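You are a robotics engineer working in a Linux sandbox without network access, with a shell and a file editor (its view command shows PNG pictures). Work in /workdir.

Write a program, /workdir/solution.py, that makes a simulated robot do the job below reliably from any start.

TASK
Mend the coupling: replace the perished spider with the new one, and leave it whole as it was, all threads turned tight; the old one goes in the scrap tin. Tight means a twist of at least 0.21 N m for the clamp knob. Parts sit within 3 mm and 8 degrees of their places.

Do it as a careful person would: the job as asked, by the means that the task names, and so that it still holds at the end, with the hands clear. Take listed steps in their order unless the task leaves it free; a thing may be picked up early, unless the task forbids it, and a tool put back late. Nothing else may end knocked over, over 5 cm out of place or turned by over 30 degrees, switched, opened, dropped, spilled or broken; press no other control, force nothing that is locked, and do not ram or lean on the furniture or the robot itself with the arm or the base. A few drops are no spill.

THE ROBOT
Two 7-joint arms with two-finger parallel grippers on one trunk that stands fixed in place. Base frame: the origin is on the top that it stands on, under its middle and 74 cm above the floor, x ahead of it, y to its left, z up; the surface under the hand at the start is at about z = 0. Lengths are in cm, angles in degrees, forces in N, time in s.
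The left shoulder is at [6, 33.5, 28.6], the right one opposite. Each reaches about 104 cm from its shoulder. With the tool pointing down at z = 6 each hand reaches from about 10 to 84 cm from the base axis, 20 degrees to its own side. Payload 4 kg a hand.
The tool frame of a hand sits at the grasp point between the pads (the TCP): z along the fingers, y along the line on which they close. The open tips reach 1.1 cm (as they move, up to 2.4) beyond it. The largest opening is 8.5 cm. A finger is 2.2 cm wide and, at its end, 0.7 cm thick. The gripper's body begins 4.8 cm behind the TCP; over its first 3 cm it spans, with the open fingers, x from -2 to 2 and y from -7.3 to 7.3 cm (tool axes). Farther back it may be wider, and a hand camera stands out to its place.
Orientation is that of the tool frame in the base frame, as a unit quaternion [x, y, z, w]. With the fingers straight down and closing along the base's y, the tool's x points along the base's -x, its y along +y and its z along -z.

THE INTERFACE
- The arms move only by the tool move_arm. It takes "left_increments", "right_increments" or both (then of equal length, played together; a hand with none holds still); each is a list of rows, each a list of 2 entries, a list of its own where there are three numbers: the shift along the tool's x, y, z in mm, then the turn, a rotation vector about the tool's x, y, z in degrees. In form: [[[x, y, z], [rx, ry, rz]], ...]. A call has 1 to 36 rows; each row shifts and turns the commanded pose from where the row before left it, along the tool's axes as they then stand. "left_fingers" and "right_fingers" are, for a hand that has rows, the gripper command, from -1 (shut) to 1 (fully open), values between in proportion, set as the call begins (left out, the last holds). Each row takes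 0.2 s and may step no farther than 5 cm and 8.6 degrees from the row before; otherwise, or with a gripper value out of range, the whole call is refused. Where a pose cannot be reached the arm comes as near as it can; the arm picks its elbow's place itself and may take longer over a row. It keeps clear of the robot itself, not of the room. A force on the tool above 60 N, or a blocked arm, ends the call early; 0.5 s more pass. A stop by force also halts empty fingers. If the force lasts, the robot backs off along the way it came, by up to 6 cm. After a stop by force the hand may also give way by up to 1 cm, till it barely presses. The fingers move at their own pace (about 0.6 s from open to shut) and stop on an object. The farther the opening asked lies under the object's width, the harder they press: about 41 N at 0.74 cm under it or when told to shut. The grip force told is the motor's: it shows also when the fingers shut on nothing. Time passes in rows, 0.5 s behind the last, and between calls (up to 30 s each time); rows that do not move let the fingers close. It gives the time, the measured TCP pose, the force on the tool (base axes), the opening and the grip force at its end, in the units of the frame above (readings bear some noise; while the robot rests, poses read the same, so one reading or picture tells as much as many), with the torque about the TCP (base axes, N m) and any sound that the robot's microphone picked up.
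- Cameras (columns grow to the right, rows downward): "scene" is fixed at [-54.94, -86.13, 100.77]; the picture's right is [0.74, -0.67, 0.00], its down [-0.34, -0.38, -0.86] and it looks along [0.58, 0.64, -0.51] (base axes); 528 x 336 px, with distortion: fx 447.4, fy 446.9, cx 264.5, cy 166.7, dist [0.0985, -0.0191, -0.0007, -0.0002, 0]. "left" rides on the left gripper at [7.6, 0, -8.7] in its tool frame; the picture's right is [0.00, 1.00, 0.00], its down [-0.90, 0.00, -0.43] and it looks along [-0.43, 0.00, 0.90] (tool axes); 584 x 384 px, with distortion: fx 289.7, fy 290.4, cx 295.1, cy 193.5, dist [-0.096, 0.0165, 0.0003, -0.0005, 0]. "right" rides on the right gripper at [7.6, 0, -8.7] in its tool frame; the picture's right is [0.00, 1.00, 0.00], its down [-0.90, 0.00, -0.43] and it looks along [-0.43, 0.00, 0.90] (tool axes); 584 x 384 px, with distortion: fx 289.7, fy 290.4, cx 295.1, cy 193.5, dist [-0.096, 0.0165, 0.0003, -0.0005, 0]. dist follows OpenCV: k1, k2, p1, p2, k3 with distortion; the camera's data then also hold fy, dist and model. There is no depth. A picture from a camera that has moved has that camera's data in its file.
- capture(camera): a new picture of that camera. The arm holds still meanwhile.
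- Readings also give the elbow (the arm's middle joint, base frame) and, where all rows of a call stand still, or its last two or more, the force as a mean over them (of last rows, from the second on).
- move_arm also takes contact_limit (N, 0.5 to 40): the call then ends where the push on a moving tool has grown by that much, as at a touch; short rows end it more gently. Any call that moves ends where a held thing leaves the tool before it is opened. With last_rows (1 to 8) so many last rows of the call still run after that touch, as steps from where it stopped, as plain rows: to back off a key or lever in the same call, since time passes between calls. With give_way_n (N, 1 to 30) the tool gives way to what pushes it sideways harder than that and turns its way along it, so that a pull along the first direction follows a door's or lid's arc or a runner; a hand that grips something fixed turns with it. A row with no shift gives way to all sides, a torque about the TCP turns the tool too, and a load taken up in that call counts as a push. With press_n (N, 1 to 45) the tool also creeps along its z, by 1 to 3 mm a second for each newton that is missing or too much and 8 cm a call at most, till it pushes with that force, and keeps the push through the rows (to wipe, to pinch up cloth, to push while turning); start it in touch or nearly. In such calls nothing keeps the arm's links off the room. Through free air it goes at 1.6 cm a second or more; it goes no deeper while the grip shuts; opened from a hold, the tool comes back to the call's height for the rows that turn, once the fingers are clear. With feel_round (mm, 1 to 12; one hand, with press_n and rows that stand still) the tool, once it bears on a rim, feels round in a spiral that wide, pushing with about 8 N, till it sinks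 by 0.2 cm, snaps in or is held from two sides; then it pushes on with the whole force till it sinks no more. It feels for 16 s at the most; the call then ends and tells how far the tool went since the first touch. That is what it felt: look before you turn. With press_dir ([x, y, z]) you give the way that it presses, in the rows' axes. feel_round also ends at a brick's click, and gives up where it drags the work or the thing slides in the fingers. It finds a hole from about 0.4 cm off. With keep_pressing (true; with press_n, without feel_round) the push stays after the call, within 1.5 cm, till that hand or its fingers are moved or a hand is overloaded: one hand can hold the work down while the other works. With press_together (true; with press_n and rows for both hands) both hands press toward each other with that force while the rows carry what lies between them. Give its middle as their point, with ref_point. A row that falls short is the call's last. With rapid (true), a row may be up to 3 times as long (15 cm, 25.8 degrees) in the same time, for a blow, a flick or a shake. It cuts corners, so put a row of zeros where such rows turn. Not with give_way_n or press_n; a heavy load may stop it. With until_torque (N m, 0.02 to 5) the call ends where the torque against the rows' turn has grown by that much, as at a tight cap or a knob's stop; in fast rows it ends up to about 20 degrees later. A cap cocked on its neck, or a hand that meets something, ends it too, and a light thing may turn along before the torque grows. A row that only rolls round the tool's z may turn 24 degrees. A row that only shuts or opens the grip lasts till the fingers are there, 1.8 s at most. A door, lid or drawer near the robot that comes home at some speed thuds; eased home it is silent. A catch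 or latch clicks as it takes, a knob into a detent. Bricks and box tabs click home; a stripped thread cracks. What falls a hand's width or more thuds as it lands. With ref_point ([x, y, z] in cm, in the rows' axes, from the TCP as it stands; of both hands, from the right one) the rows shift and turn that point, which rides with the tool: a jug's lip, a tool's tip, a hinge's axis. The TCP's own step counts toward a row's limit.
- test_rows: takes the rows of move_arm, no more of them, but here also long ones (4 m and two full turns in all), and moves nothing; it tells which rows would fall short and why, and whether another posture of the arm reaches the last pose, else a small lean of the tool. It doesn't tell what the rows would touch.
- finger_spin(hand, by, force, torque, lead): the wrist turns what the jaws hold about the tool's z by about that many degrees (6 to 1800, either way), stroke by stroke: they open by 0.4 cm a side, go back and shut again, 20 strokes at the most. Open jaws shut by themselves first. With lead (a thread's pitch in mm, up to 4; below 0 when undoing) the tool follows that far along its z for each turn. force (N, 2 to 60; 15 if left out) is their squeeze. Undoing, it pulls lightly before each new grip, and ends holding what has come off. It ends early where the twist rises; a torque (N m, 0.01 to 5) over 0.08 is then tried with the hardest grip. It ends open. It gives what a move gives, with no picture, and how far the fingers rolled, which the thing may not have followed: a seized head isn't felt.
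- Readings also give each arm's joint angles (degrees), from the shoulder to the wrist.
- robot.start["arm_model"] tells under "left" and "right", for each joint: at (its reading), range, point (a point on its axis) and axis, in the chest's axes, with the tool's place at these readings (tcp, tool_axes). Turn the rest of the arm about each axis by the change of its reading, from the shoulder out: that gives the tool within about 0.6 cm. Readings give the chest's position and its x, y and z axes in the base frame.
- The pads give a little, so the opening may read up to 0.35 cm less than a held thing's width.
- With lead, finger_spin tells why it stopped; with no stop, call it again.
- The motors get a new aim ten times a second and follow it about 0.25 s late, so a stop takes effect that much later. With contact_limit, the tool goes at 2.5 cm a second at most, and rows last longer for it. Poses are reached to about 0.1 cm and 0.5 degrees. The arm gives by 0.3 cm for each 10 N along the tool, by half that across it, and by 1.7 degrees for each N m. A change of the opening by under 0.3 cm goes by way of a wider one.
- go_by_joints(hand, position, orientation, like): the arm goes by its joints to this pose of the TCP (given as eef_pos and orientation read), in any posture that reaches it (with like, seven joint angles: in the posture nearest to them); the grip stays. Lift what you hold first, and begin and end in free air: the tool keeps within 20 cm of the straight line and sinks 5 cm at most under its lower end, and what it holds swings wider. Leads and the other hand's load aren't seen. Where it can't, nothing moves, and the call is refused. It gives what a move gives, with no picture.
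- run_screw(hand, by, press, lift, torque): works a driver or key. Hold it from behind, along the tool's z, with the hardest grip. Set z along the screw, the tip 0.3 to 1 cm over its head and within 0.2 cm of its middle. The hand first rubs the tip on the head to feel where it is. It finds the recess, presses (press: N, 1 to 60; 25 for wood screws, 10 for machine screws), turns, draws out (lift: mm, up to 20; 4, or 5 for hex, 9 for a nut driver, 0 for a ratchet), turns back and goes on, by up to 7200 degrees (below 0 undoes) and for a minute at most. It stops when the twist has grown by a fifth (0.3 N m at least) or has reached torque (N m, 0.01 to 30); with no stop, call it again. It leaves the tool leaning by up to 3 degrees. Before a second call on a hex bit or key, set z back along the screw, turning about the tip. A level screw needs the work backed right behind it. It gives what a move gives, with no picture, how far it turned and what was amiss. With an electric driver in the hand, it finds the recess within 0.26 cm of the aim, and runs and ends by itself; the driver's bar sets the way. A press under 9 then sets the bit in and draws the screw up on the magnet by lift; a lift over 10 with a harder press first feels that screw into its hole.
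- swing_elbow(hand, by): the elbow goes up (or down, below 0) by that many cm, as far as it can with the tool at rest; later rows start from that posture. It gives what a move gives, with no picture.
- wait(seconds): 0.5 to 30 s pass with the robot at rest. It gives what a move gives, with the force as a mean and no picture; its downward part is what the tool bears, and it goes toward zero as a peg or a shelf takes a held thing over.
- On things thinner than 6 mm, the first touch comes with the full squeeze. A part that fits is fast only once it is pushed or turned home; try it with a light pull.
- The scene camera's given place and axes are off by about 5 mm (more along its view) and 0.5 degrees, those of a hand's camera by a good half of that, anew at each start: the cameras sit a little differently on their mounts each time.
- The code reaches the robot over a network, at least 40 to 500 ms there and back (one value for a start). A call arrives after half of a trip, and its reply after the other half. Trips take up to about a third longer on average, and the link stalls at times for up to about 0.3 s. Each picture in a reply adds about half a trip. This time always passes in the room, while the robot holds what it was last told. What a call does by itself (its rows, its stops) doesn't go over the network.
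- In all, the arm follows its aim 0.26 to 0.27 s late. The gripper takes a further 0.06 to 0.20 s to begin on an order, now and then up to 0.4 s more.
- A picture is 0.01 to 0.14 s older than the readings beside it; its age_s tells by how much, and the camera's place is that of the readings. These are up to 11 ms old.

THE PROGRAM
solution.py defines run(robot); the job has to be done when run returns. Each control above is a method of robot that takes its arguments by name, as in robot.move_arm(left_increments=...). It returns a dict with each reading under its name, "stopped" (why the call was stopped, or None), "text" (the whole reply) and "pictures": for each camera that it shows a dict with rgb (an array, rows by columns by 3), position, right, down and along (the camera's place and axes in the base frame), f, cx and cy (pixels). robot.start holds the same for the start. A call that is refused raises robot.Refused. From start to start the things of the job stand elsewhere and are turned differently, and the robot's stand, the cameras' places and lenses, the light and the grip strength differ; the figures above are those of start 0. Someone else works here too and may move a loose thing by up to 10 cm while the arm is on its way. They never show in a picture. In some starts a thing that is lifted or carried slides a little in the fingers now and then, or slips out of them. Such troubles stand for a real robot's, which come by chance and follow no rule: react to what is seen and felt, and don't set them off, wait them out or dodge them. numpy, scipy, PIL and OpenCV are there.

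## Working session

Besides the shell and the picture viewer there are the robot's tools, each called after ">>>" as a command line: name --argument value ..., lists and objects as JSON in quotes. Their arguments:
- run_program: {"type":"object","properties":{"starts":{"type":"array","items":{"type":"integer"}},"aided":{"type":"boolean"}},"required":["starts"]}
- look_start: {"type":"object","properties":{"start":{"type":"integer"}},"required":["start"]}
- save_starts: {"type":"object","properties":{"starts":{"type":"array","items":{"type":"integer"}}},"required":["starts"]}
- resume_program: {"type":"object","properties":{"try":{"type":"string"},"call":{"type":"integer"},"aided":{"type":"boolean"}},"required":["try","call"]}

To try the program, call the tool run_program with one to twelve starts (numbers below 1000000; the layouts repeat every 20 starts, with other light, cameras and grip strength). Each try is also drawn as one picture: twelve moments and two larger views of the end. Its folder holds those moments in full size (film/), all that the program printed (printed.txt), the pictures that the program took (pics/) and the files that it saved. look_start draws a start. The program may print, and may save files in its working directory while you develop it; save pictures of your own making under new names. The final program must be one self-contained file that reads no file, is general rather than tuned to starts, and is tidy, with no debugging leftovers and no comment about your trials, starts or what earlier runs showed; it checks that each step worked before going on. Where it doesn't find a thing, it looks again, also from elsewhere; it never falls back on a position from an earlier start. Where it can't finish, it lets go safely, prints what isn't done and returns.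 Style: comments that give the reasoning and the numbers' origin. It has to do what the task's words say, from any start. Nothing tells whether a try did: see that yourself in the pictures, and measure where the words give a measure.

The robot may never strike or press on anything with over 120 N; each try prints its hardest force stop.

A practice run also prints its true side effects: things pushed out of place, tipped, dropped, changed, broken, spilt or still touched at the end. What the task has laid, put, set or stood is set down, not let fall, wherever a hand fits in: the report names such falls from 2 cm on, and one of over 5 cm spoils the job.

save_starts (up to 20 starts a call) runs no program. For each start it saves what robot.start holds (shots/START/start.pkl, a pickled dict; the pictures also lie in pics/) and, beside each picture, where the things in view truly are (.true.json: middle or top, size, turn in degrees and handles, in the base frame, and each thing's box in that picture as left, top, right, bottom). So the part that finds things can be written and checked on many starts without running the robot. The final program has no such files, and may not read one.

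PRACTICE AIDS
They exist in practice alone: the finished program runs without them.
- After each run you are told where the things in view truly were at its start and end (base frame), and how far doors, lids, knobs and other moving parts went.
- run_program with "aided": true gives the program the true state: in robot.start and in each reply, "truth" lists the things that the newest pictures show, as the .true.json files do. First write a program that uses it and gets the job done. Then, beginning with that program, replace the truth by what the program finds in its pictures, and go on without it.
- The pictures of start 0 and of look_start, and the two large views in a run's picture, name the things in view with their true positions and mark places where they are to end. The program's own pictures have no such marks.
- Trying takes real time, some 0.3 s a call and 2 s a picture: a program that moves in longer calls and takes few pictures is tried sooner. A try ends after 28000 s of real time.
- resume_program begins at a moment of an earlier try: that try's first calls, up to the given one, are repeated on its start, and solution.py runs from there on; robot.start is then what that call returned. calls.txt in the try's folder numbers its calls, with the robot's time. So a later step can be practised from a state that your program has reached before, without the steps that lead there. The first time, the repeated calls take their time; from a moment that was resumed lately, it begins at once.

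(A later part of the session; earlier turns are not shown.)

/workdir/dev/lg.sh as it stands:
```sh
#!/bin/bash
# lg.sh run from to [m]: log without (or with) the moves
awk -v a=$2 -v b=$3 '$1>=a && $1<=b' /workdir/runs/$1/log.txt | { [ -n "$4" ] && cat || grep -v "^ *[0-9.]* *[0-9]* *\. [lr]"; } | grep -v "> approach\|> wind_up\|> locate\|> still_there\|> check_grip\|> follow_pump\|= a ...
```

>>> run_program --starts '[3,10,11,16,19,28,34,22]' --aided true

```text
start 3: the program ran to its end; ended at 1995 s after 990 calls; force stops 0; side effects: none; picture: runs/021_start3/film.png
truly, at the start (base frame, cm): new spider middle [24.0, 6.1, 2.1], turned -30.0 degrees; pulley hub middle [29.5, 29.0, 11.3], turned -90.0 degrees; clamp knob middle [29.5, 29.0, 14.6], turned -90.0 degrees; perished spider middle [29.5, 29.0, 9.9], turned -90.0 degrees; cpl scrap top [38.0, 9.0, 1.8], turned -90.0 degrees; lid middle [62.5, -8.0, 17.3], turned -90.0 degrees; scrap tin middle [38.0, 9.0, 2.8], turned -90.0 degrees; coupling leaflet middle [58.0, 34.8, 13.3], turned -90.0 degrees; spray can middle [62.5, -8.0, 8.9], turned -90.0 degrees; oil pump middle [29.5, 29.0, 7.8], turned -90.0 degrees; coupling board middle [29.5, 29.0, 1.3], turned -90.0 degrees; ear defenders middle [56.5, -24.0, 4.1], turned -110.0 degrees
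truly, at the end (base frame, cm): new spider middle [29.5, 29.0, 9.9], turned -29.0 degrees; pulley hub middle [29.5, 29.0, 11.3], turned -89.0 degrees; clamp knob middle [29.5, 29.0, 14.6], turned 159.0 degrees; perished spider middle [38.2, 9.0, 2.5], turned 90.0 degrees; cpl scrap top [38.0, 9.0, 1.8], turned -90.0 degrees; oil pump middle [29.5, 29.0, 7.8], turned -90.0 degrees; coupling board middle [29.5, 29.0, 1.3], turned -90.0 degrees; lid middle [62.5, -8.0, 17.3], turned -90.0 degrees; ear defenders middle [56.5, -24.0, 4.1], turned -110.0 degrees; coupling leaflet middle [58.2, 34.7, 13.3], turned -90.0 degrees; scrap tin middle [38.0, 9.0, 2.8], turned -90.0 degrees; spray can middle [62.5, -8.0, 8.9], turned -90.0 degrees
[329] DROP perished spider from [35.5 14.9 18.7] lean 16
[334] Trying again: the perished spider has left the fingers.
[343]   lies  TRUE [37.2, 20.4, 2.1] yaw 64.0 tilt 180 seen [37.22 20.42  2.  ] yaw 34.0 tilt 0.0
[398] Trying again: the new spider is not where it was expected.
[437] DROP new spider from [20.7  6.4 18.5] lean 8
[441] Trying again: the new spider has left the fingers.
[450]   lies  TRUE [20.8, 6.4, 2.1] yaw -24.0 tilt 0 seen [20.78  6.38  2.07] yaw 5.8 tilt 0.0
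[483] DROP new spider from [30.  29.2 18.7] lean 13
[488] Trying again: the new spider has left the fingers.
[497]   lies  TRUE [40.3, 32.3, 2.1] yaw 9.0 tilt 0 seen [40.45 32.26  2.07] yaw 38.5 tilt 0.0
[530] Trying again: the new spider has left the fingers.
[689] DROP pulley hub from [27.4 55.  29. ] lean 6
[694] Trying again: the pulley hub has left the fingers.
[920]   lies  TRUE [46.9, 35.9, 3.3] yaw -95.0 tilt 139 seen [46.86 35.87  3.4 ] yaw 85.1 tilt 140.0
[1302] DROP pulley hub from [19.5  0.9 15. ] lean 9
[1307] Trying again: the pulley hub has left the fingers.
[1317]   lies  TRUE [17.7, 2.6, 4.0] yaw 163.0 tilt 74 seen [17.65  2.6   4.01] yaw 107.8 tilt 72.8
[1431] Trying again: the clamp knob is not where it was expected.
[1474] DROP clamp knob from [30.9 33.2 18.5] lean 14
[1478] Trying again: the clamp knob has left the fingers.
[1504]   lies  TRUE [44.3, 47.8, 2.6] yaw 52.0 tilt 180 seen [44.36 47.79  2.61] yaw 172.6 tilt 180.0
[1605] DROP clamp knob from [36.5 46.3 18.8] lean 15
[1610] Trying again: the clamp knob has left the fingers.
[1619]   lies  TRUE [34.5, 38.5, 2.6] yaw -123.0 tilt 180 seen [34.45 38.4   2.45] yaw 177.1 tilt 180.0
[1812] Trying again: the knob's thread does not catch.
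[1980] The knob is tightened to 0.50 N m.
[1994] The coupling is mended.
[1994] calls 990 views 156 cpu 643

start 10: the program ran to its end; ended at 1572 s after 600 calls; force stops 0; side effects: none; picture: runs/021_start10/film.png
truly, at the start (base frame, cm): new spider middle [27.5, 1.3, 2.1], turned 81.0 degrees; pulley hub middle [29.5, 29.0, 11.3], turned -90.0 degrees; clamp knob middle [29.5, 29.0, 14.6], turned -90.0 degrees; perished spider middle [29.5, 29.0, 9.9], turned -90.0 degrees; cpl scrap top [38.0, 9.0, 1.8], turned -90.0 degrees; scrap tin middle [38.0, 9.0, 2.8], turned -90.0 degrees; lid middle [62.5, -8.0, 17.3], turned -90.0 degrees; coupling leaflet middle [57.4, 22.5, 13.3], turned -89.0 degrees; spray can middle [62.5, -8.0, 8.9], turned -90.0 degrees; oil pump middle [29.5, 29.0, 7.8], turned -90.0 degrees; coupling board middle [29.5, 29.0, 1.3], turned -90.0 degrees; ear defenders middle [56.5, -24.0, 4.1], turned -110.0 degrees
truly, at the end (base frame, cm): new spider middle [29.5, 29.0, 9.9], turned 91.0 degrees; pulley hub middle [29.5, 29.1, 11.3], turned 151.0 degrees; clamp knob middle [29.5, 29.0, 14.6], turned -88.0 degrees; perished spider middle [38.1, 8.9, 2.5], turned -90.0 degrees; cpl scrap top [38.0, 9.0, 1.8], turned -90.0 degrees; oil pump middle [29.5, 29.0, 7.8], turned -90.0 degrees; coupling board middle [29.5, 29.0, 1.3], turned -90.0 degrees; lid middle [62.5, -8.0, 17.3], turned -90.0 degrees; ear defenders middle [56.5, -24.0, 4.1], turned -110.0 degrees; coupling leaflet middle [57.4, 22.5, 13.3], turned -89.0 degrees; scrap tin middle [38.0, 9.0, 2.8], turned -90.0 degrees; spray can middle [62.5, -8.0, 8.9], turned -90.0 degrees
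[286] DROP clamp knob from [31.1 43.6 18.3] lean 2
[291] Trying again: the clamp knob has left the fingers.
[302]   lies  TRUE [31.0, 43.6, 2.6] yaw -95.0 tilt 0 seen [30.99 43.54  2.55] yaw 25.2 tilt 0.0
[383] DROP pulley hub from [23.7 55.5 18.7] lean 17
[390] Trying again: the pulley hub has left the fingers.
[567]   lies  TRUE [41.7, 44.6, 4.2] yaw -69.0 tilt 82 seen [41.74 44.57  4.06] yaw 42.2 tilt 80.6
[713] DROP perished spider from [38.   9.   9.4] lean 0
[719] Trying again: the perished spider has left the fingers.
[730]   lies  TRUE [38.0, 9.0, 2.5] yaw -90.0 tilt 0 seen [38.08  8.96  2.6 ] yaw 0.0 tilt 0.0
[763] DROP perished spider from [38.   8.9  9.8] lean 0
[768] Trying again: the perished spider has left the fingers.
[778]   lies  TRUE [38.0, 8.9, 2.5] yaw -90.0 tilt 0 seen [38.04  8.88  2.57] yaw 0.1 tilt 0.0
[1174] DROP clamp knob from [30.3 35.8 18.1] lean 2
[1180] Trying again: the clamp knob has left the fingers.
[1221]   lies  TRUE [38.0, 50.3, 2.6] yaw 8.0 tilt 180 seen [37.98 50.28  2.67] yaw -172.0 tilt 180.0
[1553] The knob is tightened to 0.44 N m.
[1571] The coupling is mended.
[1571] calls 600 views 112 cpu 396

start 11: the program ran to its end; ended at 1856 s after 805 calls; force stops 0; side effects: none; picture: runs/021_start11/film.png
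truly, at the start (base frame, cm): new spider middle [24.8, 3.0, 2.1], turned 131.0 degrees; pulley hub middle [29.5, 29.0, 11.3], turned -90.0 degrees; clamp knob middle [29.5, 29.0, 14.6], turned -90.0 degrees; perished spider middle [29.5, 29.0, 9.9], turned -90.0 degrees; cpl scrap top [38.0, 9.0, 1.8], turned -90.0 degrees; lid middle [62.5, -8.0, 17.3], turned -90.0 degrees; scrap tin middle [38.0, 9.0, 2.8], turned -90.0 degrees; spray can middle [62.5, -8.0, 8.9], turned -90.0 degrees; oil pump middle [29.5, 29.0, 7.8], turned -90.0 degrees; ear defenders middle [56.5, -24.0, 4.1], turned -110.0 degrees; coupling board middle [29.5, 29.0, 1.3], turned -90.0 degrees; coupling leaflet middle [56.6, 33.6, 13.3], turned -91.0 degrees
truly, at the end (base frame, cm): new spider middle [29.5, 28.9, 9.9], turned 149.0 degrees; pulley hub middle [29.5, 28.9, 11.3], turned 149.0 degrees; clamp knob middle [29.5, 28.9, 14.6], turned -78.0 degrees; perished spider middle [38.4, 8.5, 2.5], turned -91.0 degrees; cpl scrap top [38.0, 9.0, 1.8], turned -90.0 degrees; oil pump middle [29.5, 28.9, 7.8], turned -90.0 degrees; coupling board middle [29.5, 29.0, 1.3], turned -90.0 degrees; lid middle [62.5, -8.0, 17.3], turned -90.0 degrees; ear defenders middle [56.5, -24.0, 4.1], turned -110.0 degrees; coupling leaflet middle [56.7, 33.6, 13.3], turned -91.0 degrees; scrap tin middle [38.0, 9.0, 2.8], turned -90.0 degrees; spray can middle [62.5, -8.0, 8.9], turned -90.0 degrees
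[290] DROP clamp knob from [30.1 36.5 18. ] lean 2
[296] Trying again: the clamp knob has left the fingers.
[304]   lies  TRUE [30.0, 42.4, 2.6] yaw 83.0 tilt 180 seen [30.01 42.45  2.56] yaw 141.7 tilt 180.0
[343] DROP clamp knob from [37.5 44.9 10.1] lean 0
[349] Trying again: the clamp knob has left the fingers.
[362]   lies  TRUE [37.5, 44.9, 2.9] yaw 60.0 tilt 90 seen [37.45 44.86  2.85] yaw 60.4 tilt 91.0
[499] DROP perished spider from [30.4 27.6 18.6] lean 17
[506] Trying again: the perished spider has left the fingers.
[556]   lies  TRUE [46.0, 9.3, 2.5] yaw -89.0 tilt 90 seen [45.97  9.16  3.76] yaw -19.7 tilt 75.9
[566] Trying again: the perished spider is not where it was expected.
[589] Trying again: the perished spider is not where it was expected.
[611] Trying again: the perished spider is not where it was expected.
[634] Trying again: the perished spider is not where it was expected.
[757] DROP new spider from [24.1  2.8 13.8] lean 23
[764] Trying again: the new spider has left the fingers.
[775]   lies  TRUE [23.7, 2.2, 2.1] yaw 131.0 tilt 0 seen [23.6   2.21  1.99] yaw 41.0 tilt 0.0
[858] DROP pulley hub from [29.1 37.7 20.5] lean 14
[864] Trying again: the pulley hub has left the fingers.
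[1044]   lies  TRUE [45.1, 32.9, 4.1] yaw -79.0 tilt 84 seen [45.03 32.88  3.95] yaw 88.4 tilt 82.7
[1180] DROP pulley hub from [27.3 50.9 19.6] lean 15
[1186] Trying again: the pulley hub has left the fingers.
[1196]   lies  TRUE [30.3, 57.9, 3.5] yaw 39.0 tilt 180 seen [30.29 57.9   3.43] yaw 99.2 tilt 180.0
[1545] Trying again: the pulley hub does not get upright.
[1837] The knob is tightened to 0.43 N m.
[1855] The coupling is mended.
[1855] calls 805 views 134 cpu 475

start 16: the program ran to its end; ended at 1025 s after 465 calls; force stops 0; side effects: cpl worn was dropped, not set down; picture: runs/021_start16/film.png
truly, at the start (base frame, cm): new spider middle [22.5, 3.2, 2.1], turned -30.0 degrees; pulley hub middle [29.5, 29.0, 11.3], turned -90.0 degrees; clamp knob middle [29.5, 29.0, 14.6], turned -90.0 degrees; perished spider middle [29.5, 29.0, 9.9], turned -90.0 degrees; cpl scrap top [38.0, 9.0, 1.8], turned -90.0 degrees; lid middle [62.5, -8.0, 17.3], turned -90.0 degrees; scrap tin middle [38.0, 9.0, 2.8], turned -90.0 degrees; oil pump middle [29.5, 29.0, 7.8], turned -90.0 degrees; coupling leaflet middle [57.9, 34.2, 13.3], turned -88.0 degrees; spray can middle [62.5, -8.0, 8.9], turned -90.0 degrees
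truly, at the end (base frame, cm): new spider middle [29.6, 29.0, 9.9], turned 30.0 degrees; pulley hub middle [29.5, 28.9, 11.3], turned -89.0 degrees; clamp knob middle [29.5, 29.0, 14.6], turned 62.0 degrees; perished spider middle [37.9, 8.9, 2.5], turned -90.0 degrees; cpl scrap top [38.0, 9.0, 1.8], turned -90.0 degrees; oil pump middle [29.5, 29.0, 7.8], turned -90.0 degrees; coupling board middle [29.5, 29.0, 1.3], turned -90.0 degrees; lid middle [62.5, -8.0, 17.3], turned -90.0 degrees; ear defenders middle [56.5, -24.0, 4.1], turned -110.0 degrees; coupling leaflet middle [57.9, 34.2, 13.3], turned -88.0 degrees; scrap tin middle [38.0, 9.0, 2.8], turned -90.0 degrees; spray can middle [62.5, -8.0, 8.9], turned -90.0 degrees
[274] DROP clamp knob from [29.6 29.9 18.3] lean 1
[280] Trying again: the clamp knob has left the fingers.
[343]   lies  TRUE [37.1, 52.9, 2.6] yaw -7.0 tilt 180 seen [37.14 52.91  2.61] yaw 172.8 tilt 180.0
[383] DROP clamp knob from [37.2 49.  18.8] lean 5
[388] Trying again: the clamp knob has left the fingers.
[399]   lies  TRUE [35.3, 45.2, 2.6] yaw -5.0 tilt 0 seen [35.29 45.12  2.48] yaw -5.1 tilt 0.0
[525] DROP perished spider from [37.6  9.4 18.6] lean 2
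[530] Trying again: the perished spider has left the fingers.
[541]   lies  TRUE [38.3, 8.0, 2.5] yaw -93.0 tilt 0 seen [38.23  8.03  2.34] yaw -3.6 tilt 0.0
[576] DROP perished spider from [38.4  9.1 13.9] lean 7
[582] Trying again: the perished spider has left the fingers.
[592]   lies  TRUE [38.4, 9.2, 2.5] yaw -90.0 tilt 0 seen [38.43  9.18  2.32] yaw -0.5 tilt 0.0
[723] DROP pulley hub from [28.8 39.8 20.7] lean 8
[729] Trying again: the pulley hub has left the fingers.
[740]   lies  TRUE [28.8, 40.3, 3.5] yaw -65.0 tilt 0 seen [28.8  40.29  3.37] yaw 23.6 tilt 0.0
[1008] The knob is tightened to 0.37 N m.
[1024] The coupling is mended.
[1024] calls 465 views 77 cpu 171

start 19: the program ran to its end; ended at 816 s after 494 calls; force stops 0; side effects: cpl spider on the floor; cpl worn was dropped, not set down; picture: runs/021_start19/film.png
truly, at the start (base frame, cm): new spider middle [24.6, 1.5, 2.1], turned 62.0 degrees; pulley hub middle [29.5, 29.0, 11.3], turned -90.0 degrees; clamp knob middle [29.5, 29.0, 14.6], turned -90.0 degrees; perished spider middle [29.5, 29.0, 9.9], turned -90.0 degrees; cpl scrap top [38.0, 9.0, 1.8], turned -90.0 degrees; scrap tin middle [38.0, 9.0, 2.8], turned -90.0 degrees; lid middle [62.5, -8.0, 17.3], turned -90.0 degrees; oil pump middle [29.5, 29.0, 7.8], turned -90.0 degrees; spray can middle [62.5, -8.0, 8.9], turned -90.0 degrees; coupling leaflet middle [56.7, 31.9, 13.3], turned -90.0 degrees; coupling board middle [29.5, 29.0, 1.3], turned -90.0 degrees
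truly, at the end (base frame, cm): pulley hub middle [27.6, 57.0, 3.5], turned -30.0 degrees; clamp knob middle [31.6, 46.9, 2.6], turned -105.0 degrees; perished spider middle [37.9, 8.9, 2.5], turned -150.0 degrees; cpl scrap top [38.0, 9.0, 1.8], turned -90.0 degrees; oil pump middle [29.5, 29.0, 7.8], turned -90.0 degrees; coupling board middle [29.5, 29.0, 1.3], turned -90.0 degrees; lid middle [62.5, -8.0, 17.3], turned -90.0 degrees; coupling leaflet middle [56.7, 31.9, 13.3], turned -90.0 degrees; ear defenders middle [56.5, -24.0, 4.1], turned -110.0 degrees; scrap tin middle [38.0, 9.0, 2.8], turned -90.0 degrees; spray can middle [62.5, -8.0, 8.9], turned -90.0 degrees
[235] DROP clamp knob from [31.5 46.5 18.2] lean 1
[239] Trying again: the clamp knob has left the fingers.
[247]   lies  TRUE [31.6, 46.5, 2.6] yaw -106.0 tilt 0 seen [31.62 46.49  2.49] yaw 14.0 tilt 0.0
[357] DROP perished spider from [38.2  9.   7.7] lean 0
[361] Trying again: the perished spider has left the fingers.
[370]   lies  TRUE [38.4, 8.6, 2.5] yaw -88.0 tilt 0 seen [38.39  8.61  2.43] yaw 1.5 tilt 0.0
[403] DROP perished spider from [37.8  9.  18.9] lean 5
[406] Trying again: the perished spider has left the fingers.
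[414]   lies  TRUE [38.5, 9.3, 2.5] yaw -107.0 tilt 180 seen [38.53  9.31  2.34] yaw 42.9 tilt 0.0
[480] DROP new spider from [25.2  6.4 18.6] lean 13
[485] Trying again: the new spider has left the fingers.
[493]   lies  TRUE [25.2, 5.7, 2.1] yaw 67.0 tilt 0 seen [25.12  5.7   1.94] yaw 37.4 tilt 0.0
[521] DROP new spider from [28.8 29.3 19. ] lean 25
[525] Trying again: the new spider has left the fingers.
[559]   lies  TRUE [-171.8, -11.2, -71.5] yaw 12.0 tilt 90 seen NO
[559] Trying again: the new spider is not in sight.
[593] Trying again: the new spider is not in sight.
[628] Trying again: the new spider is not in sight.
[662] Trying again: the new spider is not in sight.
[700] Trying again: the new spider is not in sight.
[738] Trying again: the new spider is not in sight.
[776] Trying again: the new spider is not in sight.
[812] Trying again: the new spider is not in sight.
[816] Not done: fit the new spider; fit the pulley hub; screw the clamp knob tight; check the scrap tin; bring the hand clear.
[816] calls 494 views 115 cpu 144

start 28: the program ran to its end; ended at 1098 s after 599 calls; force stops 0; side effects: none; picture: runs/021_start28/film.png
truly, at the start (base frame, cm): new spider middle [28.5, -38.2, 2.1], turned 76.0 degrees; pulley hub middle [34.5, -26.0, 11.3], turned -90.0 degrees; clamp knob middle [34.5, -26.0, 14.6], turned -90.0 degrees; perished spider middle [34.5, -26.0, 9.9], turned -90.0 degrees; cpl scrap top [38.5, -51.1, 1.8], turned 19.0 degrees; scrap tin middle [38.5, -51.1, 2.8], turned 19.0 degrees; oil pump middle [34.5, -26.0, 7.8], turned -90.0 degrees; coupling leaflet middle [61.9, -29.5, 13.3], turned -91.0 degrees; coupling board middle [34.5, -26.0, 1.3], turned -90.0 degrees; lid middle [67.5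, -63.0, 17.3], turned -90.0 degrees; spray can middle [67.5, -63.0, 8.9], turned -90.0 degrees
truly, at the end (base frame, cm): new spider middle [34.5, -26.0, 9.9], turned -151.0 degrees; pulley hub middle [34.5, -26.0, 11.3], turned -91.0 degrees; clamp knob middle [34.5, -26.0, 14.6], turned 21.0 degrees; perished spider middle [38.4, -51.3, 2.5], turned -45.0 degrees; cpl scrap top [38.5, -51.1, 1.8], turned 19.0 degrees; oil pump middle [34.5, -26.0, 7.8], turned -90.0 degrees; coupling board middle [34.5, -26.0, 1.3], turned -90.0 degrees; flask cup middle [66.5, 32.0, 23.2], turned -90.0 degrees; coupling leaflet middle [61.9, -29.5, 13.3], turned -91.0 degrees; vacuum flask middle [66.5, 32.0, 12.7], turned -90.0 degrees; scrap tin middle [38.5, -51.1, 2.8], turned 19.0 degrees; enamel mug middle [62.5, 21.0, 4.0], turned -140.0 degrees
[233] DROP clamp knob from [ 40.8 -12.6  18.2] lean 15
[237] Trying again: the clamp knob has left the fingers.
[246]   lies  TRUE [35.9, -15.8, 2.6] yaw 18.0 tilt 180 seen [ 35.84 -15.79   2.6 ] yaw 17.0 tilt 180.0
[286] DROP clamp knob from [42.5 -9.5 14.2] lean 19
[292] Trying again: the clamp knob has left the fingers.
[300]   lies  TRUE [44.9, 0.9, 2.6] yaw -47.0 tilt 180 seen [44.92  1.    2.43] yaw -107.1 tilt 180.0
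[432] DROP perished spider from [ 36.9 -42.3  18.8] lean 20
[438] Trying again: the perished spider has left the fingers.
[446]   lies  TRUE [38.1, -44.2, 3.9] yaw -147.0 tilt 90 seen [ 38.22 -44.26   4.05] yaw 34.8 tilt 86.6
[484] Trying again: the perished spider has to be laid in the open first.
[493] DROP perished spider from [ 38.8 -35.1  15.3] lean 0
[497] Trying again: the perished spider has left the fingers.
[507]   lies  TRUE [32.2, -36.2, 2.4] yaw -51.0 tilt 8 seen [ 32.14 -36.24   2.32] yaw 38.0 tilt 8.2
[531] Trying again: the perished spider has to be laid in the open first.
[620] DROP new spider from [ 34.  -27.1  18.8] lean 11
[624] Trying again: the new spider has left the fingers.
[657]   lies  TRUE [12.1, -47.4, 0.7] yaw 134.0 tilt 0 seen [ 12.04 -47.46   0.7 ] yaw 44.1 tilt 0.0
[685] DROP new spider from [ 12.9 -47.9  16.2] lean 24
[690] Trying again: the new spider has left the fingers.
[699]   lies  TRUE [13.1, -47.2, 0.7] yaw 136.0 tilt 0 seen [ 13.13 -47.24   0.68] yaw 45.8 tilt 0.0
[1082] The knob is tightened to 0.39 N m.
[1097] The coupling is mended.
[1097] calls 599 views 88 cpu 160

start 34: the program ran to its end; ended at 3186 s after 1311 calls; force stops 0; side effects: cpl worn was dropped, not set down; picture: runs/021_start34/film.png
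truly, at the start (base frame, cm): new spider middle [21.1, -33.2, 2.1], turned 103.0 degrees; pulley hub middle [29.5, -21.0, 11.3], turned -90.0 degrees; clamp knob middle [29.5, -21.0, 14.6], turned -90.0 degrees; perished spider middle [29.5, -21.0, 9.9], turned -90.0 degrees; cpl scrap top [35.3, -43.9, 1.8], turned 50.0 degrees; lid middle [62.5, -58.0, 17.3], turned -90.0 degrees; scrap tin middle [35.3, -43.9, 2.8], turned 50.0 degrees; coupling leaflet middle [56.8, -19.9, 13.3], turned -90.0 degrees; oil pump middle [29.5, -21.0, 7.8], turned -90.0 degrees; spray can middle [62.5, -58.0, 8.9], turned -90.0 degrees
truly, at the end (base frame, cm): new spider middle [29.4, -21.0, 9.9], turned 150.0 degrees; pulley hub middle [19.1, -7.0, 4.3], turned -30.0 degrees; clamp knob middle [37.7, -5.0, 2.6], turned -163.0 degrees; perished spider middle [35.3, -43.9, 2.5], turned -135.0 degrees; cpl scrap top [35.3, -43.9, 1.8], turned 50.0 degrees; flask cup middle [61.5, 37.0, 23.2], turned -90.0 degrees; oil pump middle [29.5, -21.0, 7.8], turned -90.0 degrees; coupling board middle [29.5, -21.0, 1.3], turned -90.0 degrees; vacuum flask middle [61.5, 37.0, 12.7], turned -90.0 degrees; coupling leaflet middle [56.8, -19.9, 13.3], turned -90.0 degrees; scrap tin middle [35.3, -43.9, 2.8], turned 50.0 degrees; enamel mug middle [57.5, 26.0, 4.0], turned -140.0 degrees
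[226] DROP clamp knob from [20.6 -7.  18. ] lean 21
[231] Trying again: the clamp knob has left the fingers.
[240]   lies  TRUE [22.5, -5.2, 2.9] yaw -42.0 tilt 90 seen [22.47 -5.12  2.84] yaw -41.2 tilt 89.7
[317] DROP pulley hub from [20.1 -6.6 19. ] lean 21
[322] Trying again: the pulley hub has left the fingers.
[330]   lies  TRUE [28.2, 3.0, 3.5] yaw -19.0 tilt 180 seen [28.27  3.09  3.51] yaw 161.1 tilt 180.0
[455] DROP perished spider from [ 35.2 -44.1   9.2] lean 0
[459] Trying again: the perished spider has left the fingers.
[468]   lies  TRUE [35.2, -44.1, 2.5] yaw -136.0 tilt 0 seen [ 35.18 -44.12   2.48] yaw 14.1 tilt 0.0
[493] DROP perished spider from [ 35.4 -44.   13.9] lean 6
[497] Trying again: the perished spider has left the fingers.
[505]   lies  TRUE [33.8, -43.3, 2.5] yaw -130.0 tilt 0 seen [ 33.75 -43.23   2.35] yaw 19.8 tilt 0.0
[612] DROP pulley hub from [33.4  6.1 18.7] lean 22
[617] Trying again: the pulley hub has left the fingers.
[626]   lies  TRUE [40.6, 14.5, 3.5] yaw -27.0 tilt 180 seen [40.71 14.6   3.5 ] yaw 153.4 tilt 180.0
[921] Trying again: the pulley hub does not get upright.
[1190] Trying again: the pulley hub does not get upright.
[1455] Trying again: the pulley hub does not get upright.
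[1724] Trying again: the pulley hub does not get upright.
[2003] Trying again: the pulley hub does not get upright.
[2276] Trying again: the pulley hub does not get upright.
[2556] Trying again: the pulley hub does not get upright.
[2843] Trying again: the pulley hub does not get upright.
[3167] Trying again: the pulley hub does not get upright.
[3186] Not done: fit the pulley hub; screw the clamp knob tight; check the scrap tin; bring the hand clear.
[3186] calls 1311 views 236 cpu 1001

start 22: the program ran to its end; ended at 1059 s after 518 calls; force stops 0; side effects: cpl worn was dropped, not set down; picture: runs/021_start22/film.png
truly, at the start (base frame, cm): new spider middle [24.7, 0.6, 2.1], turned 122.0 degrees; pulley hub middle [34.5, 24.0, 11.3], turned -90.0 degrees; clamp knob middle [34.5, 24.0, 14.6], turned -90.0 degrees; perished spider middle [34.5, 24.0, 9.9], turned -90.0 degrees; cpl scrap top [41.9, 2.9, 1.8], turned 47.0 degrees; oil pump middle [34.5, 24.0, 7.8], turned -90.0 degrees; scrap tin middle [41.9, 2.9, 2.8], turned 47.0 degrees; coupling leaflet middle [62.5, 24.8, 13.3], turned -88.0 degrees; coupling board middle [34.5, 24.0, 1.3], turned -90.0 degrees; lid middle [67.5, -13.0, 17.3], turned -90.0 degrees; spray can middle [67.5, -13.0, 8.9], turned -90.0 degrees; ear defenders middle [61.5, -29.0, 4.1], turned -110.0 degrees
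truly, at the end (base frame, cm): new spider middle [34.4, 24.1, 9.9], turned 90.0 degrees; pulley hub middle [34.4, 24.0, 11.3], turned -90.0 degrees; clamp knob middle [34.4, 24.1, 14.6], turned -5.0 degrees; perished spider middle [41.9, 2.9, 2.5], turned 136.0 degrees; cpl scrap top [41.9, 2.9, 1.8], turned 47.0 degrees; oil pump middle [34.4, 24.1, 7.8], turned -90.0 degrees; coupling board middle [34.5, 24.0, 1.3], turned -90.0 degrees; coupling leaflet middle [62.5, 24.8, 13.3], turned -88.0 degrees; scrap tin middle [41.9, 2.9, 2.8], turned 47.0 degrees; lid middle [67.5, -13.0, 17.3], turned -90.0 degrees; ear defenders middle [61.5, -29.0, 4.1], turned -110.0 degrees
[264] DROP clamp knob from [33.9 41.6 18.2] lean 15
[269] Trying again: the clamp knob has left the fingers.
[279]   lies  TRUE [27.8, 36.6, 2.6] yaw 22.0 tilt 180 seen [27.67 36.63  2.51] yaw 141.4 tilt 180.0
[316] DROP clamp knob from [39.  39.4 19.1] lean 19
[321] Trying again: the clamp knob has left the fingers.
[332]   lies  TRUE [32.3, 43.8, 2.6] yaw 30.0 tilt 180 seen [32.23 43.94  2.49] yaw 29.1 tilt 180.0
[464] DROP perished spider from [41.1  5.9 18.8] lean 20
[470] Trying again: the perished spider has left the fingers.
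[507]   lies  TRUE [40.2, 18.4, 3.0] yaw 79.0 tilt 157 seen [40.14 18.4   2.94] yaw 51.5 tilt 21.0
[542] DROP perished spider from [39.8 17.8 18.9] lean 22
[548] Trying again: the perished spider has left the fingers.
[557]   lies  TRUE [40.8, 18.2, 2.9] yaw 129.0 tilt 160 seen [40.86 18.21  2.89] yaw 40.7 tilt 17.8
[629] DROP new spider from [28.   8.3 18.7] lean 11
[634] Trying again: the new spider has left the fingers.
[643]   lies  TRUE [27.3, 11.1, 2.1] yaw 108.0 tilt 0 seen [27.24 11.15  2.07] yaw 18.0 tilt 0.0
[672] DROP new spider from [33.9 24.1 18.6] lean 22
[677] Trying again: the new spider has left the fingers.
[686]   lies  TRUE [24.7, 29.5, 2.1] yaw 137.0 tilt 0 seen [24.66 29.57  2.14] yaw 46.4 tilt 0.0
[1044] The knob is tightened to 0.38 N m.
[1059] The coupling is mended.
[1059] calls 518 views 86 cpu 155
```

```bash
cd /workdir; W=150 dev/lg.sh 021_start16 574 645 m | grep -v "view\|recognise\|< approach" | tail -34; echo; W=150 dev/lg.sh 021_start10 762 830 m | grep -v "view\|recognise\|< approach" | tail -22
```

```text
 604.8 287 . l 1 [38.46 9.3 7.75] yaw 150 lean [-0.1 0. ] f [-0.1 0.4 -0.6] tz 0.01 w 6.67 q7 -32 el [29 27 63] 
 610.2 288 . l 22 {'contact_limit': 4} [38.37 9. 4.08] yaw 150 lean [-0.1 0. ] f [ 0. -0.2 -0.4] tz 0.05 w 6.67 q7 -35 el [32 25 61] 
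 611.3 289 . l 1 [38.48 9.09 4.09] yaw 150 lean [-0.1 0. ] f [ 0.6 -0.9 0.4] tz 0.03 w 6.67 q7 -35 el [31 26 61] 
 612.4 290 . l 1 [38.29 9.19 4.15] yaw 150 lean [-0.1 0. ] f [ 0. 0. -0.1] tz -0.02 w 6.67 q7 -35 el [31 26 61] 
 613.7 291 . l 1 [38.37 9.15 4.12] yaw 150 lean [-0.1 0. ] f [ 0.9 -0.6 -0.3] tz 0.0 w 6.67 q7 -35 el [32 25 61] 
 615.2 292 . l 1 {'fingers': 0.06} [38.37 9.13 4.21] yaw 150 lean [ 0. -0.] f [-1. -0.6 3.4] tz -0.01 w 5.27 q7 -35 el [31 26 61] 
 620.5 293 . l 22 {'contact_limit': 12} [38.52 9.28 7.07] yaw 150 lean [-0.1 0. ] f [ 0.4 0.4 -0.7] tz -0.02 w 5.27 q7 -32 el [30 27 63] 
 620.5 294 < check_grip grip [0.01 0. 1.71] axis [ 0. 0. -1.] world [38.52 9.27 5.36] yaw -0.4 tilt 0.2 TRUE [38.6, 9.2, 5.3] yaw -90.0 tilt 0
 620.5 294 > see_tin
 620.5 294 < locate [37.94 8.92 2.83] yaw -0.1 tilt 0.0 TRUE [38.0, 9.0, 2.8] yaw -90.0 tilt 0
 625.3 296 . l 12 [37.92 8.84 19.54] yaw 129 lean [ 0. -0.] f [ 0.3 -0.2 0.2] tz -0.02 w 5.27 q7 -6 el [24 32 67] 
 625.3 297 < still_there True [37.97 8.9 2.83] yaw -0.2 tilt 0.0 TRUE [38.0, 9.0, 2.8] yaw -90.0 tilt 0
 625.3 297 < locate [37.97 8.9 2.83] yaw -0.2 tilt 0.0 TRUE [38.0, 9.0, 2.8] yaw -90.0 tilt 0
 625.3 297 > set_down
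 630.4 299 . l 11 [37.83 8.9 8.81] yaw 149 lean [-0. -0.1] f [-0.2 0.5 -0.9] tz -0.04 w 5.27 q7 -32 el [29 28 63] 
 635.1 300 . l 22 {'contact_limit': 4} [37.87 8.92 4.21] yaw 150 lean [-0. -0.1] f [0.8 0.2 0.9] tz 0.0 w 5.27 q7 -36 el [31 25 61] STOP19: force
 636.4 301 . l 1 {'fingers': 0.57} [37.87 8.92 4.21] yaw 150 lean [-0. -0.1] f [-0.6 -0.1 -0.8] tz -0.01 w 6.68 q7 -36 el [31 25 61] 
 638.3 302 . l 5 [38.12 8.85 8.73] yaw 150 lean [-0. -0.1] f [ 0.3 -0.6 -0.8] tz -0.04 w 6.68 q7 -32 el [29 27 63] 
 638.3 303 < still_there True [37.93 8.91 2.48] yaw -0.3 tilt 0.0 TRUE [37.9, 8.9, 2.5] yaw -90.0 tilt 0
 638.3 303 > scrapped
 638.3 303 > see_tin
 638.3 303 < locate [37.97 8.9 2.83] yaw -0.2 tilt 0.0 TRUE [38.0, 9.0, 2.8] yaw -90.0 tilt 0
 643.1 305 . l 11 [37.87 8.88 19.5 ] yaw 129 lean [-0. -0.1] f [-0.1 0.1 0.8] tz -0.02 w 6.68 q7 -6 el [24 32 67] 
 644.8 306 . l 1 {'fingers': 1.0} [37.86 8.88 19.5 ] yaw 129 lean [-0. -0.1] f [ 0.7 -0.4 0. ] tz 0.01 w 8.47 q7 -6 el [24 32 67] 
 644.8 307 < still_there True [37.95 8.89 2.84] yaw -0.2 tilt 0.0 TRUE [38.0, 9.0, 2.8] yaw -90.0 tilt 0
 644.8 307 < locate [37.95 8.89 2.84] yaw -0.2 tilt 0.0 TRUE [38.0, 9.0, 2.8] yaw -90.0 tilt 0
 644.8 307 < locate [37.93 8.91 2.48] yaw -0.3 tilt 0.0 TRUE [37.9, 8.9, 2.5] yaw -90.0 tilt 0
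 644.8 308 < still_there True [37.91 8.84 2.48] yaw 59.7 tilt 0.0 TRUE [37.9, 8.9, 2.5] yaw -90.0 tilt 0
 644.8 308 < locate [37.91 8.84 2.48] yaw 59.7 tilt 0.0 TRUE [37.9, 8.9, 2.5] yaw -90.0 tilt 0
 644.8 308 > fit_on_shaft new spider 59.93556197343341
 644.8 308 > fetch new spider
 644.8 308 > pick new spider
 644.8 308 < locate [22.46 3.17 2.1 ] yaw -0.9 tilt 0.0 TRUE [22.5, 3.2, 2.1] yaw -30.0 tilt 0
 644.8 308 > close_on new spider

 778.4 291 . l 15 [38.04 8.89 19.61] yaw 89 lean [0.2 0.1] f [-0.2 0.4 1. ] tz 0.0 w 8.47 q7 19 el [29 36 63] 
 778.4 292 < inspect True [38.04 8.88 2.57] yaw 0.1 tilt 0.0 TRUE [38.0, 8.9, 2.5] yaw -90.0 tilt 0
 778.4 292 < locate [38.04 8.88 2.57] yaw 0.1 tilt 0.0 TRUE [38.0, 8.9, 2.5] yaw -90.0 tilt 0
 778.4 292 PRINT lies TRUE [38.0, 8.9, 2.5] yaw -90.0 tilt 0 seen [38.04 8.88 2.57] yaw 0.1 tilt 0.0
 778.4 292 > close_on perished spider
 795.1 294 . l 17 [38.02 8.86 8.74] yaw 150 lean [-0.1 0.1] f [ 0.7 -0.1 0.4] tz 0.02 w 8.47 q7 -39 el [31 30 62] 
 796.4 295 . l 1 {'fingers': 0.57} [38.03 8.87 8.77] yaw 150 lean [-0.1 0.1] f [-0.2 1.2 -0.2] tz 0.02 w 6.67 q7 -39 el [31 30 62] 
 796.4 296 < still_there True [37.96 8.92 2.43] yaw 0.2 tilt 0.0 TRUE [38.0, 8.9, 2.5] yaw -90.0 tilt 0
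 798.8 297 . l 1 [38. 8.91 7.63] yaw 150 lean [-0.1 0.1] f [ 0. -0.6 0.2] tz 0.0 w 6.67 q7 -40 el [31 29 62] 
 804.3 298 . l 22 {'contact_limit': 4} [37.99 8.94 4.3 ] yaw 150 lean [-0.1 0.1] f [0.8 0.1 0.1] tz -0.02 w 6.67 q7 -43 el [33 27 60] 
 806.2 299 . l 1 {'fingers': 0.06} [38. 8.94 4.31] yaw 150 lean [-0.1 0.1] f [-0.4 -0.4 0.6] tz 0.01 w 5.27 q7 -43 el [33 27 60] 
 811.6 300 . l 22 {'contact_limit': 12} [37.95 8.92 7.32] yaw 150 lean [-0.1 0.1] f [-0.7 -0.9 0.4] tz -0.03 w 5.27 q7 -40 el [32 29 62] 
 811.6 301 < check_grip grip [-0.01 0.02 1.78] axis [ 0. -0. -1.] world [37.93 8.9 5.54] yaw 0.4 tilt 0.2 TRUE [38.0, 8.9, 5.5] yaw -90.0 tilt 0
 811.6 301 > see_tin
 811.6 301 < locate [38. 8.95 2.83] yaw 0.2 tilt 0.0 TRUE [38.0, 9.0, 2.8] yaw -90.0 tilt 0
 816.8 303 . l 12 [37.97 8.95 19.45] yaw 129 lean [ 0.2 -0.2] f [ 0.3 -1.3 0.2] tz -0.01 w 5.27 q7 -12 el [26 34 66] 
 816.8 304 < still_there True [38.01 8.94 2.83] yaw 0.1 tilt 0.0 TRUE [38.0, 9.0, 2.8] yaw -90.0 tilt 0
 816.8 304 < locate [38.01 8.94 2.83] yaw 0.1 tilt 0.0 TRUE [38.0, 9.0, 2.8] yaw -90.0 tilt 0
 816.8 304 > set_down
 822.3 306 . l 11 [38.04 8.85 8.73] yaw 150 lean [ 0.1 -0.1] f [ 0.8 0.6 -0.8] tz -0.05 w 5.27 q7 -40 el [31 29 63] 
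 827.1 307 . l 22 {'contact_limit': 4} [38.01 8.91 4.33] yaw 150 lean [ 0.1 -0.1] f [0.4 0.4 0.3] tz 0.01 w 5.27 q7 -43 el [33 27 60] STOP19: force
 828.7 308 . l 1 {'fingers': 0.57} [38.01 8.91 4.32] yaw 150 lean [ 0.1 -0.1] f [-0.1 0.9 0.4] tz -0.01 w 6.69 q7 -43 el [33 27 60] 
```

```bash
cd /workdir; W=170 dev/lg.sh 021_start34 626 925 | grep -v "view\|recognise\|< locate\|> \|< follow" | head -50
```

```text
 644.1 317 < approach [40.15 13.96 3.63] lean [ 41.88 -37.17] (5.7, False)
 645.4 319 < still_there True [40.52 14.48 3.55] yaw 153.0 tilt 180.0 TRUE [40.6, 14.5, 3.5] yaw -27.0 tilt 180
 661.4 325 < check_grip grip [ 0.33 -0.01 0.8 ] axis [-0.83 0. 0.56] world [40.56 14.53 6.5 ] yaw 153.8 tilt 179.8 TRUE [40.7, 14.6, 6.4] yaw -26.0 tilt 180
 670.5 327 < approach [19.47 -7.01 5.44] lean [-20.8 12.02]
 682.3 332 < approach [19.56 -7. 19.5 ] lean [ 0. -0.]
 687.3 336 < approach [19.56 -7. 19.5 ] lean [ 0. -0.]
 687.3 337 < inspect True [20.28 -5.96 4.12] yaw -23.1 tilt 81.6 TRUE [20.3, -6.1, 4.1] yaw -33.0 tilt 81
 704.9 339 < approach [19.77 -6.81 5.29] lean [0. 0.] (5.7, False)
 706.1 341 < still_there True [20.32 -5.98 4.22] yaw 145.8 tilt 80.9 TRUE [20.3, -6.1, 4.1] yaw -33.0 tilt 81
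 724.5 349 < check_grip grip [ 1. -0.01 1.34] axis [-0.99 -0. -0.16] world [20.24 -5.92 7.3 ] yaw 146.3 tilt 80.9 TRUE [20.2, -6.0, 7.2] yaw -33.0 tilt 82
 731.0 351 < approach [18.89 -8.04 5.44] lean [ 6.3 -3.59]
 742.4 356 < approach [19.46 -7.08 19.5 ] lean [ 0. -0.]
 747.6 360 < approach [19.46 -7.08 19.5 ] lean [ 0. -0.]
 747.6 361 < inspect True [19.42 -6.99 4.22] yaw -30.4 tilt 90.1 TRUE [19.4, -7.1, 4.3] yaw -30.0 tilt 90
 766.6 363 < approach [18.92 -7.85 5.24] lean [0. 0.] (5.7, False)
 767.6 365 < still_there True [19.4 -7.01 4.35] yaw -30.1 tilt 89.4 TRUE [19.4, -7.1, 4.3] yaw -30.0 tilt 90
 784.3 371 < check_grip grip [ 0.93 -0.02 1.16] axis [-1. 0.01 -0.01] world [19.32 -7.11 7.3 ] yaw -29.2 tilt 89.7 TRUE [19.3, -7.2, 7.2] yaw -30.0 tilt 90
 788.9 373 < approach [19. -7.8 5.42] lean [-1.44 0.82]
 800.4 378 < approach [19.53 -7.03 19.5 ] lean [ 0. -0.]
 805.3 382 < approach [19.53 -7.03 19.5 ] lean [ 0. -0.]
 805.3 383 < inspect True [19.89 -6.78 4.02] yaw -25.7 tilt 81.5 TRUE [19.8, -6.8, 4.1] yaw -36.0 tilt 81
 823.9 385 < approach [19.35 -7.61 5.19] lean [0. 0.] (5.7, False)
 824.9 387 < still_there True [19.9 -6.71 4.23] yaw -25.6 tilt 81.2 TRUE [19.8, -6.8, 4.1] yaw -36.0 tilt 81
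 842.0 393 < check_grip grip [ 0.99 -0.01 1.1 ] axis [-0.99 0.02 -0.15] world [19.94 -6.65 7.21] yaw -24.7 tilt 81.6 TRUE [19.9, -6.7, 7.1] yaw -35.0 tilt 82
 846.5 395 < approach [18.88 -7.98 5.21] lean [ 5.55 -3.36]
 858.1 400 < approach [19.38 -7.11 19.5 ] lean [ 0. -0.]
 863.3 404 < approach [19.38 -7.11 19.5 ] lean [ 0. -0.]
 863.3 405 < inspect True [19.22 -7.07 4.23] yaw -30.9 tilt 90.3 TRUE [19.2, -7.2, 4.3] yaw -30.0 tilt 90
 881.3 407 < approach [18.71 -7.93 5.24] lean [0. 0.] (5.7, False)
 882.5 409 < still_there True [19.2 -7.1 4.34] yaw -30.5 tilt 89.8 TRUE [19.2, -7.2, 4.3] yaw -30.0 tilt 90
 900.2 416 < check_grip grip [ 0.91 -0.01 1.08] axis [-1. 0. 0.] world [19.23 -7.1 7.25] yaw -30.3 tilt 90.2 TRUE [19.2, -7.1, 7.2] yaw -30.0 tilt 90
 904.6 418 < approach [19.02 -7.79 5.35] lean [-1.81 1.04]
 916.1 423 < approach [19.53 -6.99 19.5 ] lean [ 0. -0.]
 921.1 427 < approach [19.53 -6.99 19.5 ] lean [ 0. -0.]
 921.1 428 < inspect True [19.87 -6.7 4.08] yaw -23.6 tilt 81.6 TRUE [19.8, -6.8, 4.1] yaw -34.0 tilt 81
 921.1 428 PRINT Trying again: the pulley hub does not get upright.
```

```bash
cd /workdir; W=165 dev/lg.sh 021_start3 1745 1815 m | grep -v "view\|recognise\|< locate\|> \|< approach" | tail -24; echo; W=160 dev/lg.sh 021_start11 545 680 | grep -v "< locate\|> \|< follow" | head -44
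```

```text
1767.0 871 . l 1 {'fingers': 0.03} [37.44 44.01 4.3 ] yaw -90 lean [38.9 0.4] f [ 0.7 0.5 -0.2] tz -0.02 w 4.42 q7 -36 el [26 -3 37] 
1768.7 872 . l 5 [37.52 43.97 8.65] yaw -90 lean [39. -0.2] f [ 0.7 -0.3 0.7] tz 0.02 w 4.42 q7 -36 el [24 -3 40] 
1768.7 873 < still_there True [37.5 44.8 2.85] yaw 132.9 tilt 0.0 TRUE [37.5, 44.9, 2.6] yaw 74.0 tilt 0
1776.5 875 . l 28 [37.38 44.86 9.34] yaw -167 lean [0.1 0.2] f [ 0.2 -0.3 0.2] tz 0.02 w 4.42 q7 55 el [29 25 63] 
1777.4 876 . l 1 {'fingers': 0.03} [37.4 44.84 9.37] yaw -167 lean [0.1 0.1] f [0.9 0.1 0.2] tz 0.02 w 4.42 q7 55 el [29 25 63] 
1777.4 877 < still_there True [37.49 44.9 2.76] yaw 133.2 tilt 0.0 TRUE [37.5, 44.9, 2.6] yaw 74.0 tilt 0
1779.1 878 . l 1 [37.44 44.87 8.37] yaw -167 lean [0.2 0.1] f [-1.2 0. -0.5] tz 0.01 w 4.42 q7 56 el [29 25 63] 
1784.2 879 . l 22 {'contact_limit': 4} [37.43 44.87 4.96] yaw -167 lean [0.1 0.1] f [0.4 0.2 0.6] tz -0.02 w 4.42 q7 64 el [33 26 60] 
1785.8 880 . l 1 {'fingers': -0.48} [37.43 44.86 4.96] yaw -167 lean [0.1 0.1] f [0.4 0.1 0.9] tz -0.02 w 3.07 q7 64 el [33 26 61] 
1790.9 881 . l 22 {'contact_limit': 12} [37.51 44.83 8.09] yaw -167 lean [0.1 0.1] f [ 0.8 0.1 -0.1] tz 0.01 w 3.07 q7 59 el [31 24 62] 
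1790.9 882 < check_grip grip [-0.12 0.01 2.46] axis [-0. 0. -1.] world [37.38 44.8 5.63] yaw 133.6 tilt 0.2 TRUE [37.5, 44.8, 5.7] yaw 74.0 tilt 0
1797.0 884 . l 19 [29.41 29.16 18.84] yaw -91 lean [-0.2 -0.1] f [0.6 0.4 0.5] tz -0.01 w 3.07 q7 -31 el [13 4 58] 
1797.0 885 < check_grip grip [-0.12 -0. 2.47] axis [-0.01 -0. -1. ] world [29.41 29.03 16.37] yaw -150.2 tilt 0.1 TRUE [29.4, 29.2, 16.5] yaw 150.0 tilt 0
1797.0 885 < follow_pump [29.51 29. 1.4 ] yaw -0.0 tilt 0.0 TRUE [29.5, 29.0, 7.8]
1798.9 886 . l 1 [29.5 29.06 18.28] yaw -91 lean [-0.4 -0.1] f [0.5 0.2 0.1] tz 0.01 w 3.07 q7 -31 el [13 4 58] 
1799.8 887 . l 1 [29.61 29.13 18.3 ] yaw -91 lean [-0.4 -0.1] f [ 0. -0.5 0.1] tz -0.02 w 3.07 q7 -31 el [13 4 58] 
1800.7 888 . l 1 [29.5 29.05 18.28] yaw -91 lean [-0.4 -0.1] f [0. 0.5 0. ] tz 0.0 w 3.07 q7 -31 el [13 4 58] 
1801.5 889 . l 1 [29.51 29.05 18.28] yaw -91 lean [-0.4 -0.1] f [ 0. 0.1 -0.2] tz 0.01 w 3.07 q7 -31 el [13 4 58] 
1801.5 890 < check_grip grip [-0.11 0. 2.46] axis [-0.01 -0. -1. ] world [29.51 28.92 15.82] yaw -149.8 tilt 0.1 TRUE [29.5, 29.1, 15.9] yaw 150.0 tilt 0
1801.5 890 < follow_pump [29.52 28.94 1.4 ] yaw 0.1 tilt 0.0 TRUE [29.5, 29.0, 7.8]
1804.6 891 . l 14 {'contact_limit': 4} [29.51 29.09 17.8 ] yaw -91 lean [-0.4 -0.1] f [-0.5 -1.1 -0.8] tz 0.01 w 3.07 q7 -30 el [13 4 58] STOP7: force
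1810.5 892 . l 25 {'press_n': 4, 'press_dir': [0.007059531918426299, -0.001474319927424251, 0.9999739943567754]} [29.54 28.87 17.79] yaw 69 lean [0.3 0.4] f [-1. 0.6
1812.4 893 . l 6 {'contact_limit': 6} [29.57 28.96 18.12] yaw 69 lean [0.3 0.2] f [-0.5 -0.1 -0.4] tz 0.01 w 3.07 q7 114 el [ 6 28 71] 
1812.4 893 PRINT Trying again: the knob's thread does not catch.

 550.5 255 < approach [44.11 9.67 19.5 ] lean [ 0. -0.]
 550.5 256 * view 42
 555.5 258 < approach [44.11 9.67 19.5 ] lean [ 0. -0.]
 555.5 259 * view 43
 555.5 259 = recognise perished spider 2 views 162 [45.97 9.16 3.76] yaw -19.7 tilt 75.9 score 0.48
 555.5 259 < inspect True [45.97 9.16 3.76] yaw -19.7 tilt 75.9 TRUE [46.0, 9.3, 2.5] yaw -89.0 tilt 90
 555.5 259 PRINT lies TRUE [46.0, 9.3, 2.5] yaw -89.0 tilt 90 seen [45.97 9.16 3.76] yaw -19.7 tilt 75.9
 564.6 261 < approach [45.4 9.76 5.31] lean [-20.39 -19.64] (5.3, False)
 566.2 263 * view 44
 566.2 263 = recognise perished spider 1 views 6 [46.27 9.54 3.6 ] yaw 52.6 tilt 79.7 score 0.40
 566.2 263 < still_there False [45.97 9.16 3.76] yaw -19.7 tilt 75.9 TRUE [46.0, 9.3, 2.5] yaw -89.0 tilt 90
 566.2 263 PRINT Trying again: the perished spider is not where it was expected.
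 571.3 265 < approach [45.97 9.16 19.5 ] lean [ 0. -0.]
 572.9 267 * view 45
 577.9 269 < approach [45.97 9.16 19.5 ] lean [ 0. -0.]
 577.9 270 * view 46
 577.9 270 = recognise perished spider 2 views 162 [45.8 9.28 2.58] yaw 81.2 tilt 81.2 score 0.48
 577.9 270 < inspect True [45.8 9.28 2.58] yaw 81.2 tilt 81.2 TRUE [46.0, 9.3, 2.5] yaw -89.0 tilt 90
 587.7 272 < approach [45.3 9.52 4.39] lean [ -7.92 -16.55] (5.3, False)
 589.0 274 * view 47
 589.0 274 = recognise perished spider 1 views 6 [46.13 9.31 2.81] yaw 87.4 tilt 78.2 score 0.40
 589.0 274 < still_there False [45.8 9.28 2.58] yaw 81.2 tilt 81.2 TRUE [46.0, 9.3, 2.5] yaw -89.0 tilt 90
 589.0 274 PRINT Trying again: the perished spider is not where it was expected.
 594.0 276 < approach [45.8 9.28 19.5 ] lean [ 0. -0.]
 595.6 278 * view 48
 600.6 280 < approach [45.8 9.28 19.5 ] lean [ 0. -0.]
 600.6 281 * view 49
 600.6 281 = recognise perished spider 2 views 162 [45.91 9.4 2.39] yaw 7.9 tilt 75.2 score 0.49
 600.6 281 < inspect True [45.91 9.4 2.39] yaw 7.9 tilt 75.2 TRUE [46.0, 9.3, 2.5] yaw -89.0 tilt 90
 609.7 283 < approach [45.94 9.49 6.84] lean [ -0.17 -16.04] (0.84, True)
 611.3 285 * view 50
 611.3 285 = recognise perished spider 1 views 6 [46.19 9.26 3.02] yaw 22.3 tilt 77.4 score 0.41
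 611.3 285 < still_there False [45.91 9.4 2.39] yaw 7.9 tilt 75.2 TRUE [46.0, 9.3, 2.5] yaw -89.0 tilt 90
 611.3 285 PRINT Trying again: the perished spider is not where it was expected.
 616.4 287 < approach [45.91 9.4 19.5 ] lean [ 0. -0.]
 617.8 289 * view 51
 622.8 291 < approach [45.91 9.4 19.5 ] lean [ 0. -0.]
 622.8 292 * view 52
 622.8 292 = recognise perished spider 2 views 162 [45.8 9.27 2.32] yaw 80.0 tilt 83.6 score 0.54
 622.8 292 < inspect True [45.8 9.27 2.32] yaw 80.0 tilt 83.6 TRUE [46.0, 9.3, 2.5] yaw -89.0 tilt 90
 632.9 294 < approach [45.09 9.3 4.01] lean [ -0.9 -24.01] (5.3, False)
 634.4 296 * view 53
 634.4 296 = recognise perished spider 1 views 6 [45.82 9.25 2.58] yaw 80.7 tilt 83.8 score 0.42
 634.4 296 < still_there False [45.8 9.27 2.32] yaw 80.0 tilt 83.6 TRUE [46.0, 9.3, 2.5] yaw -89.0 tilt 90
```

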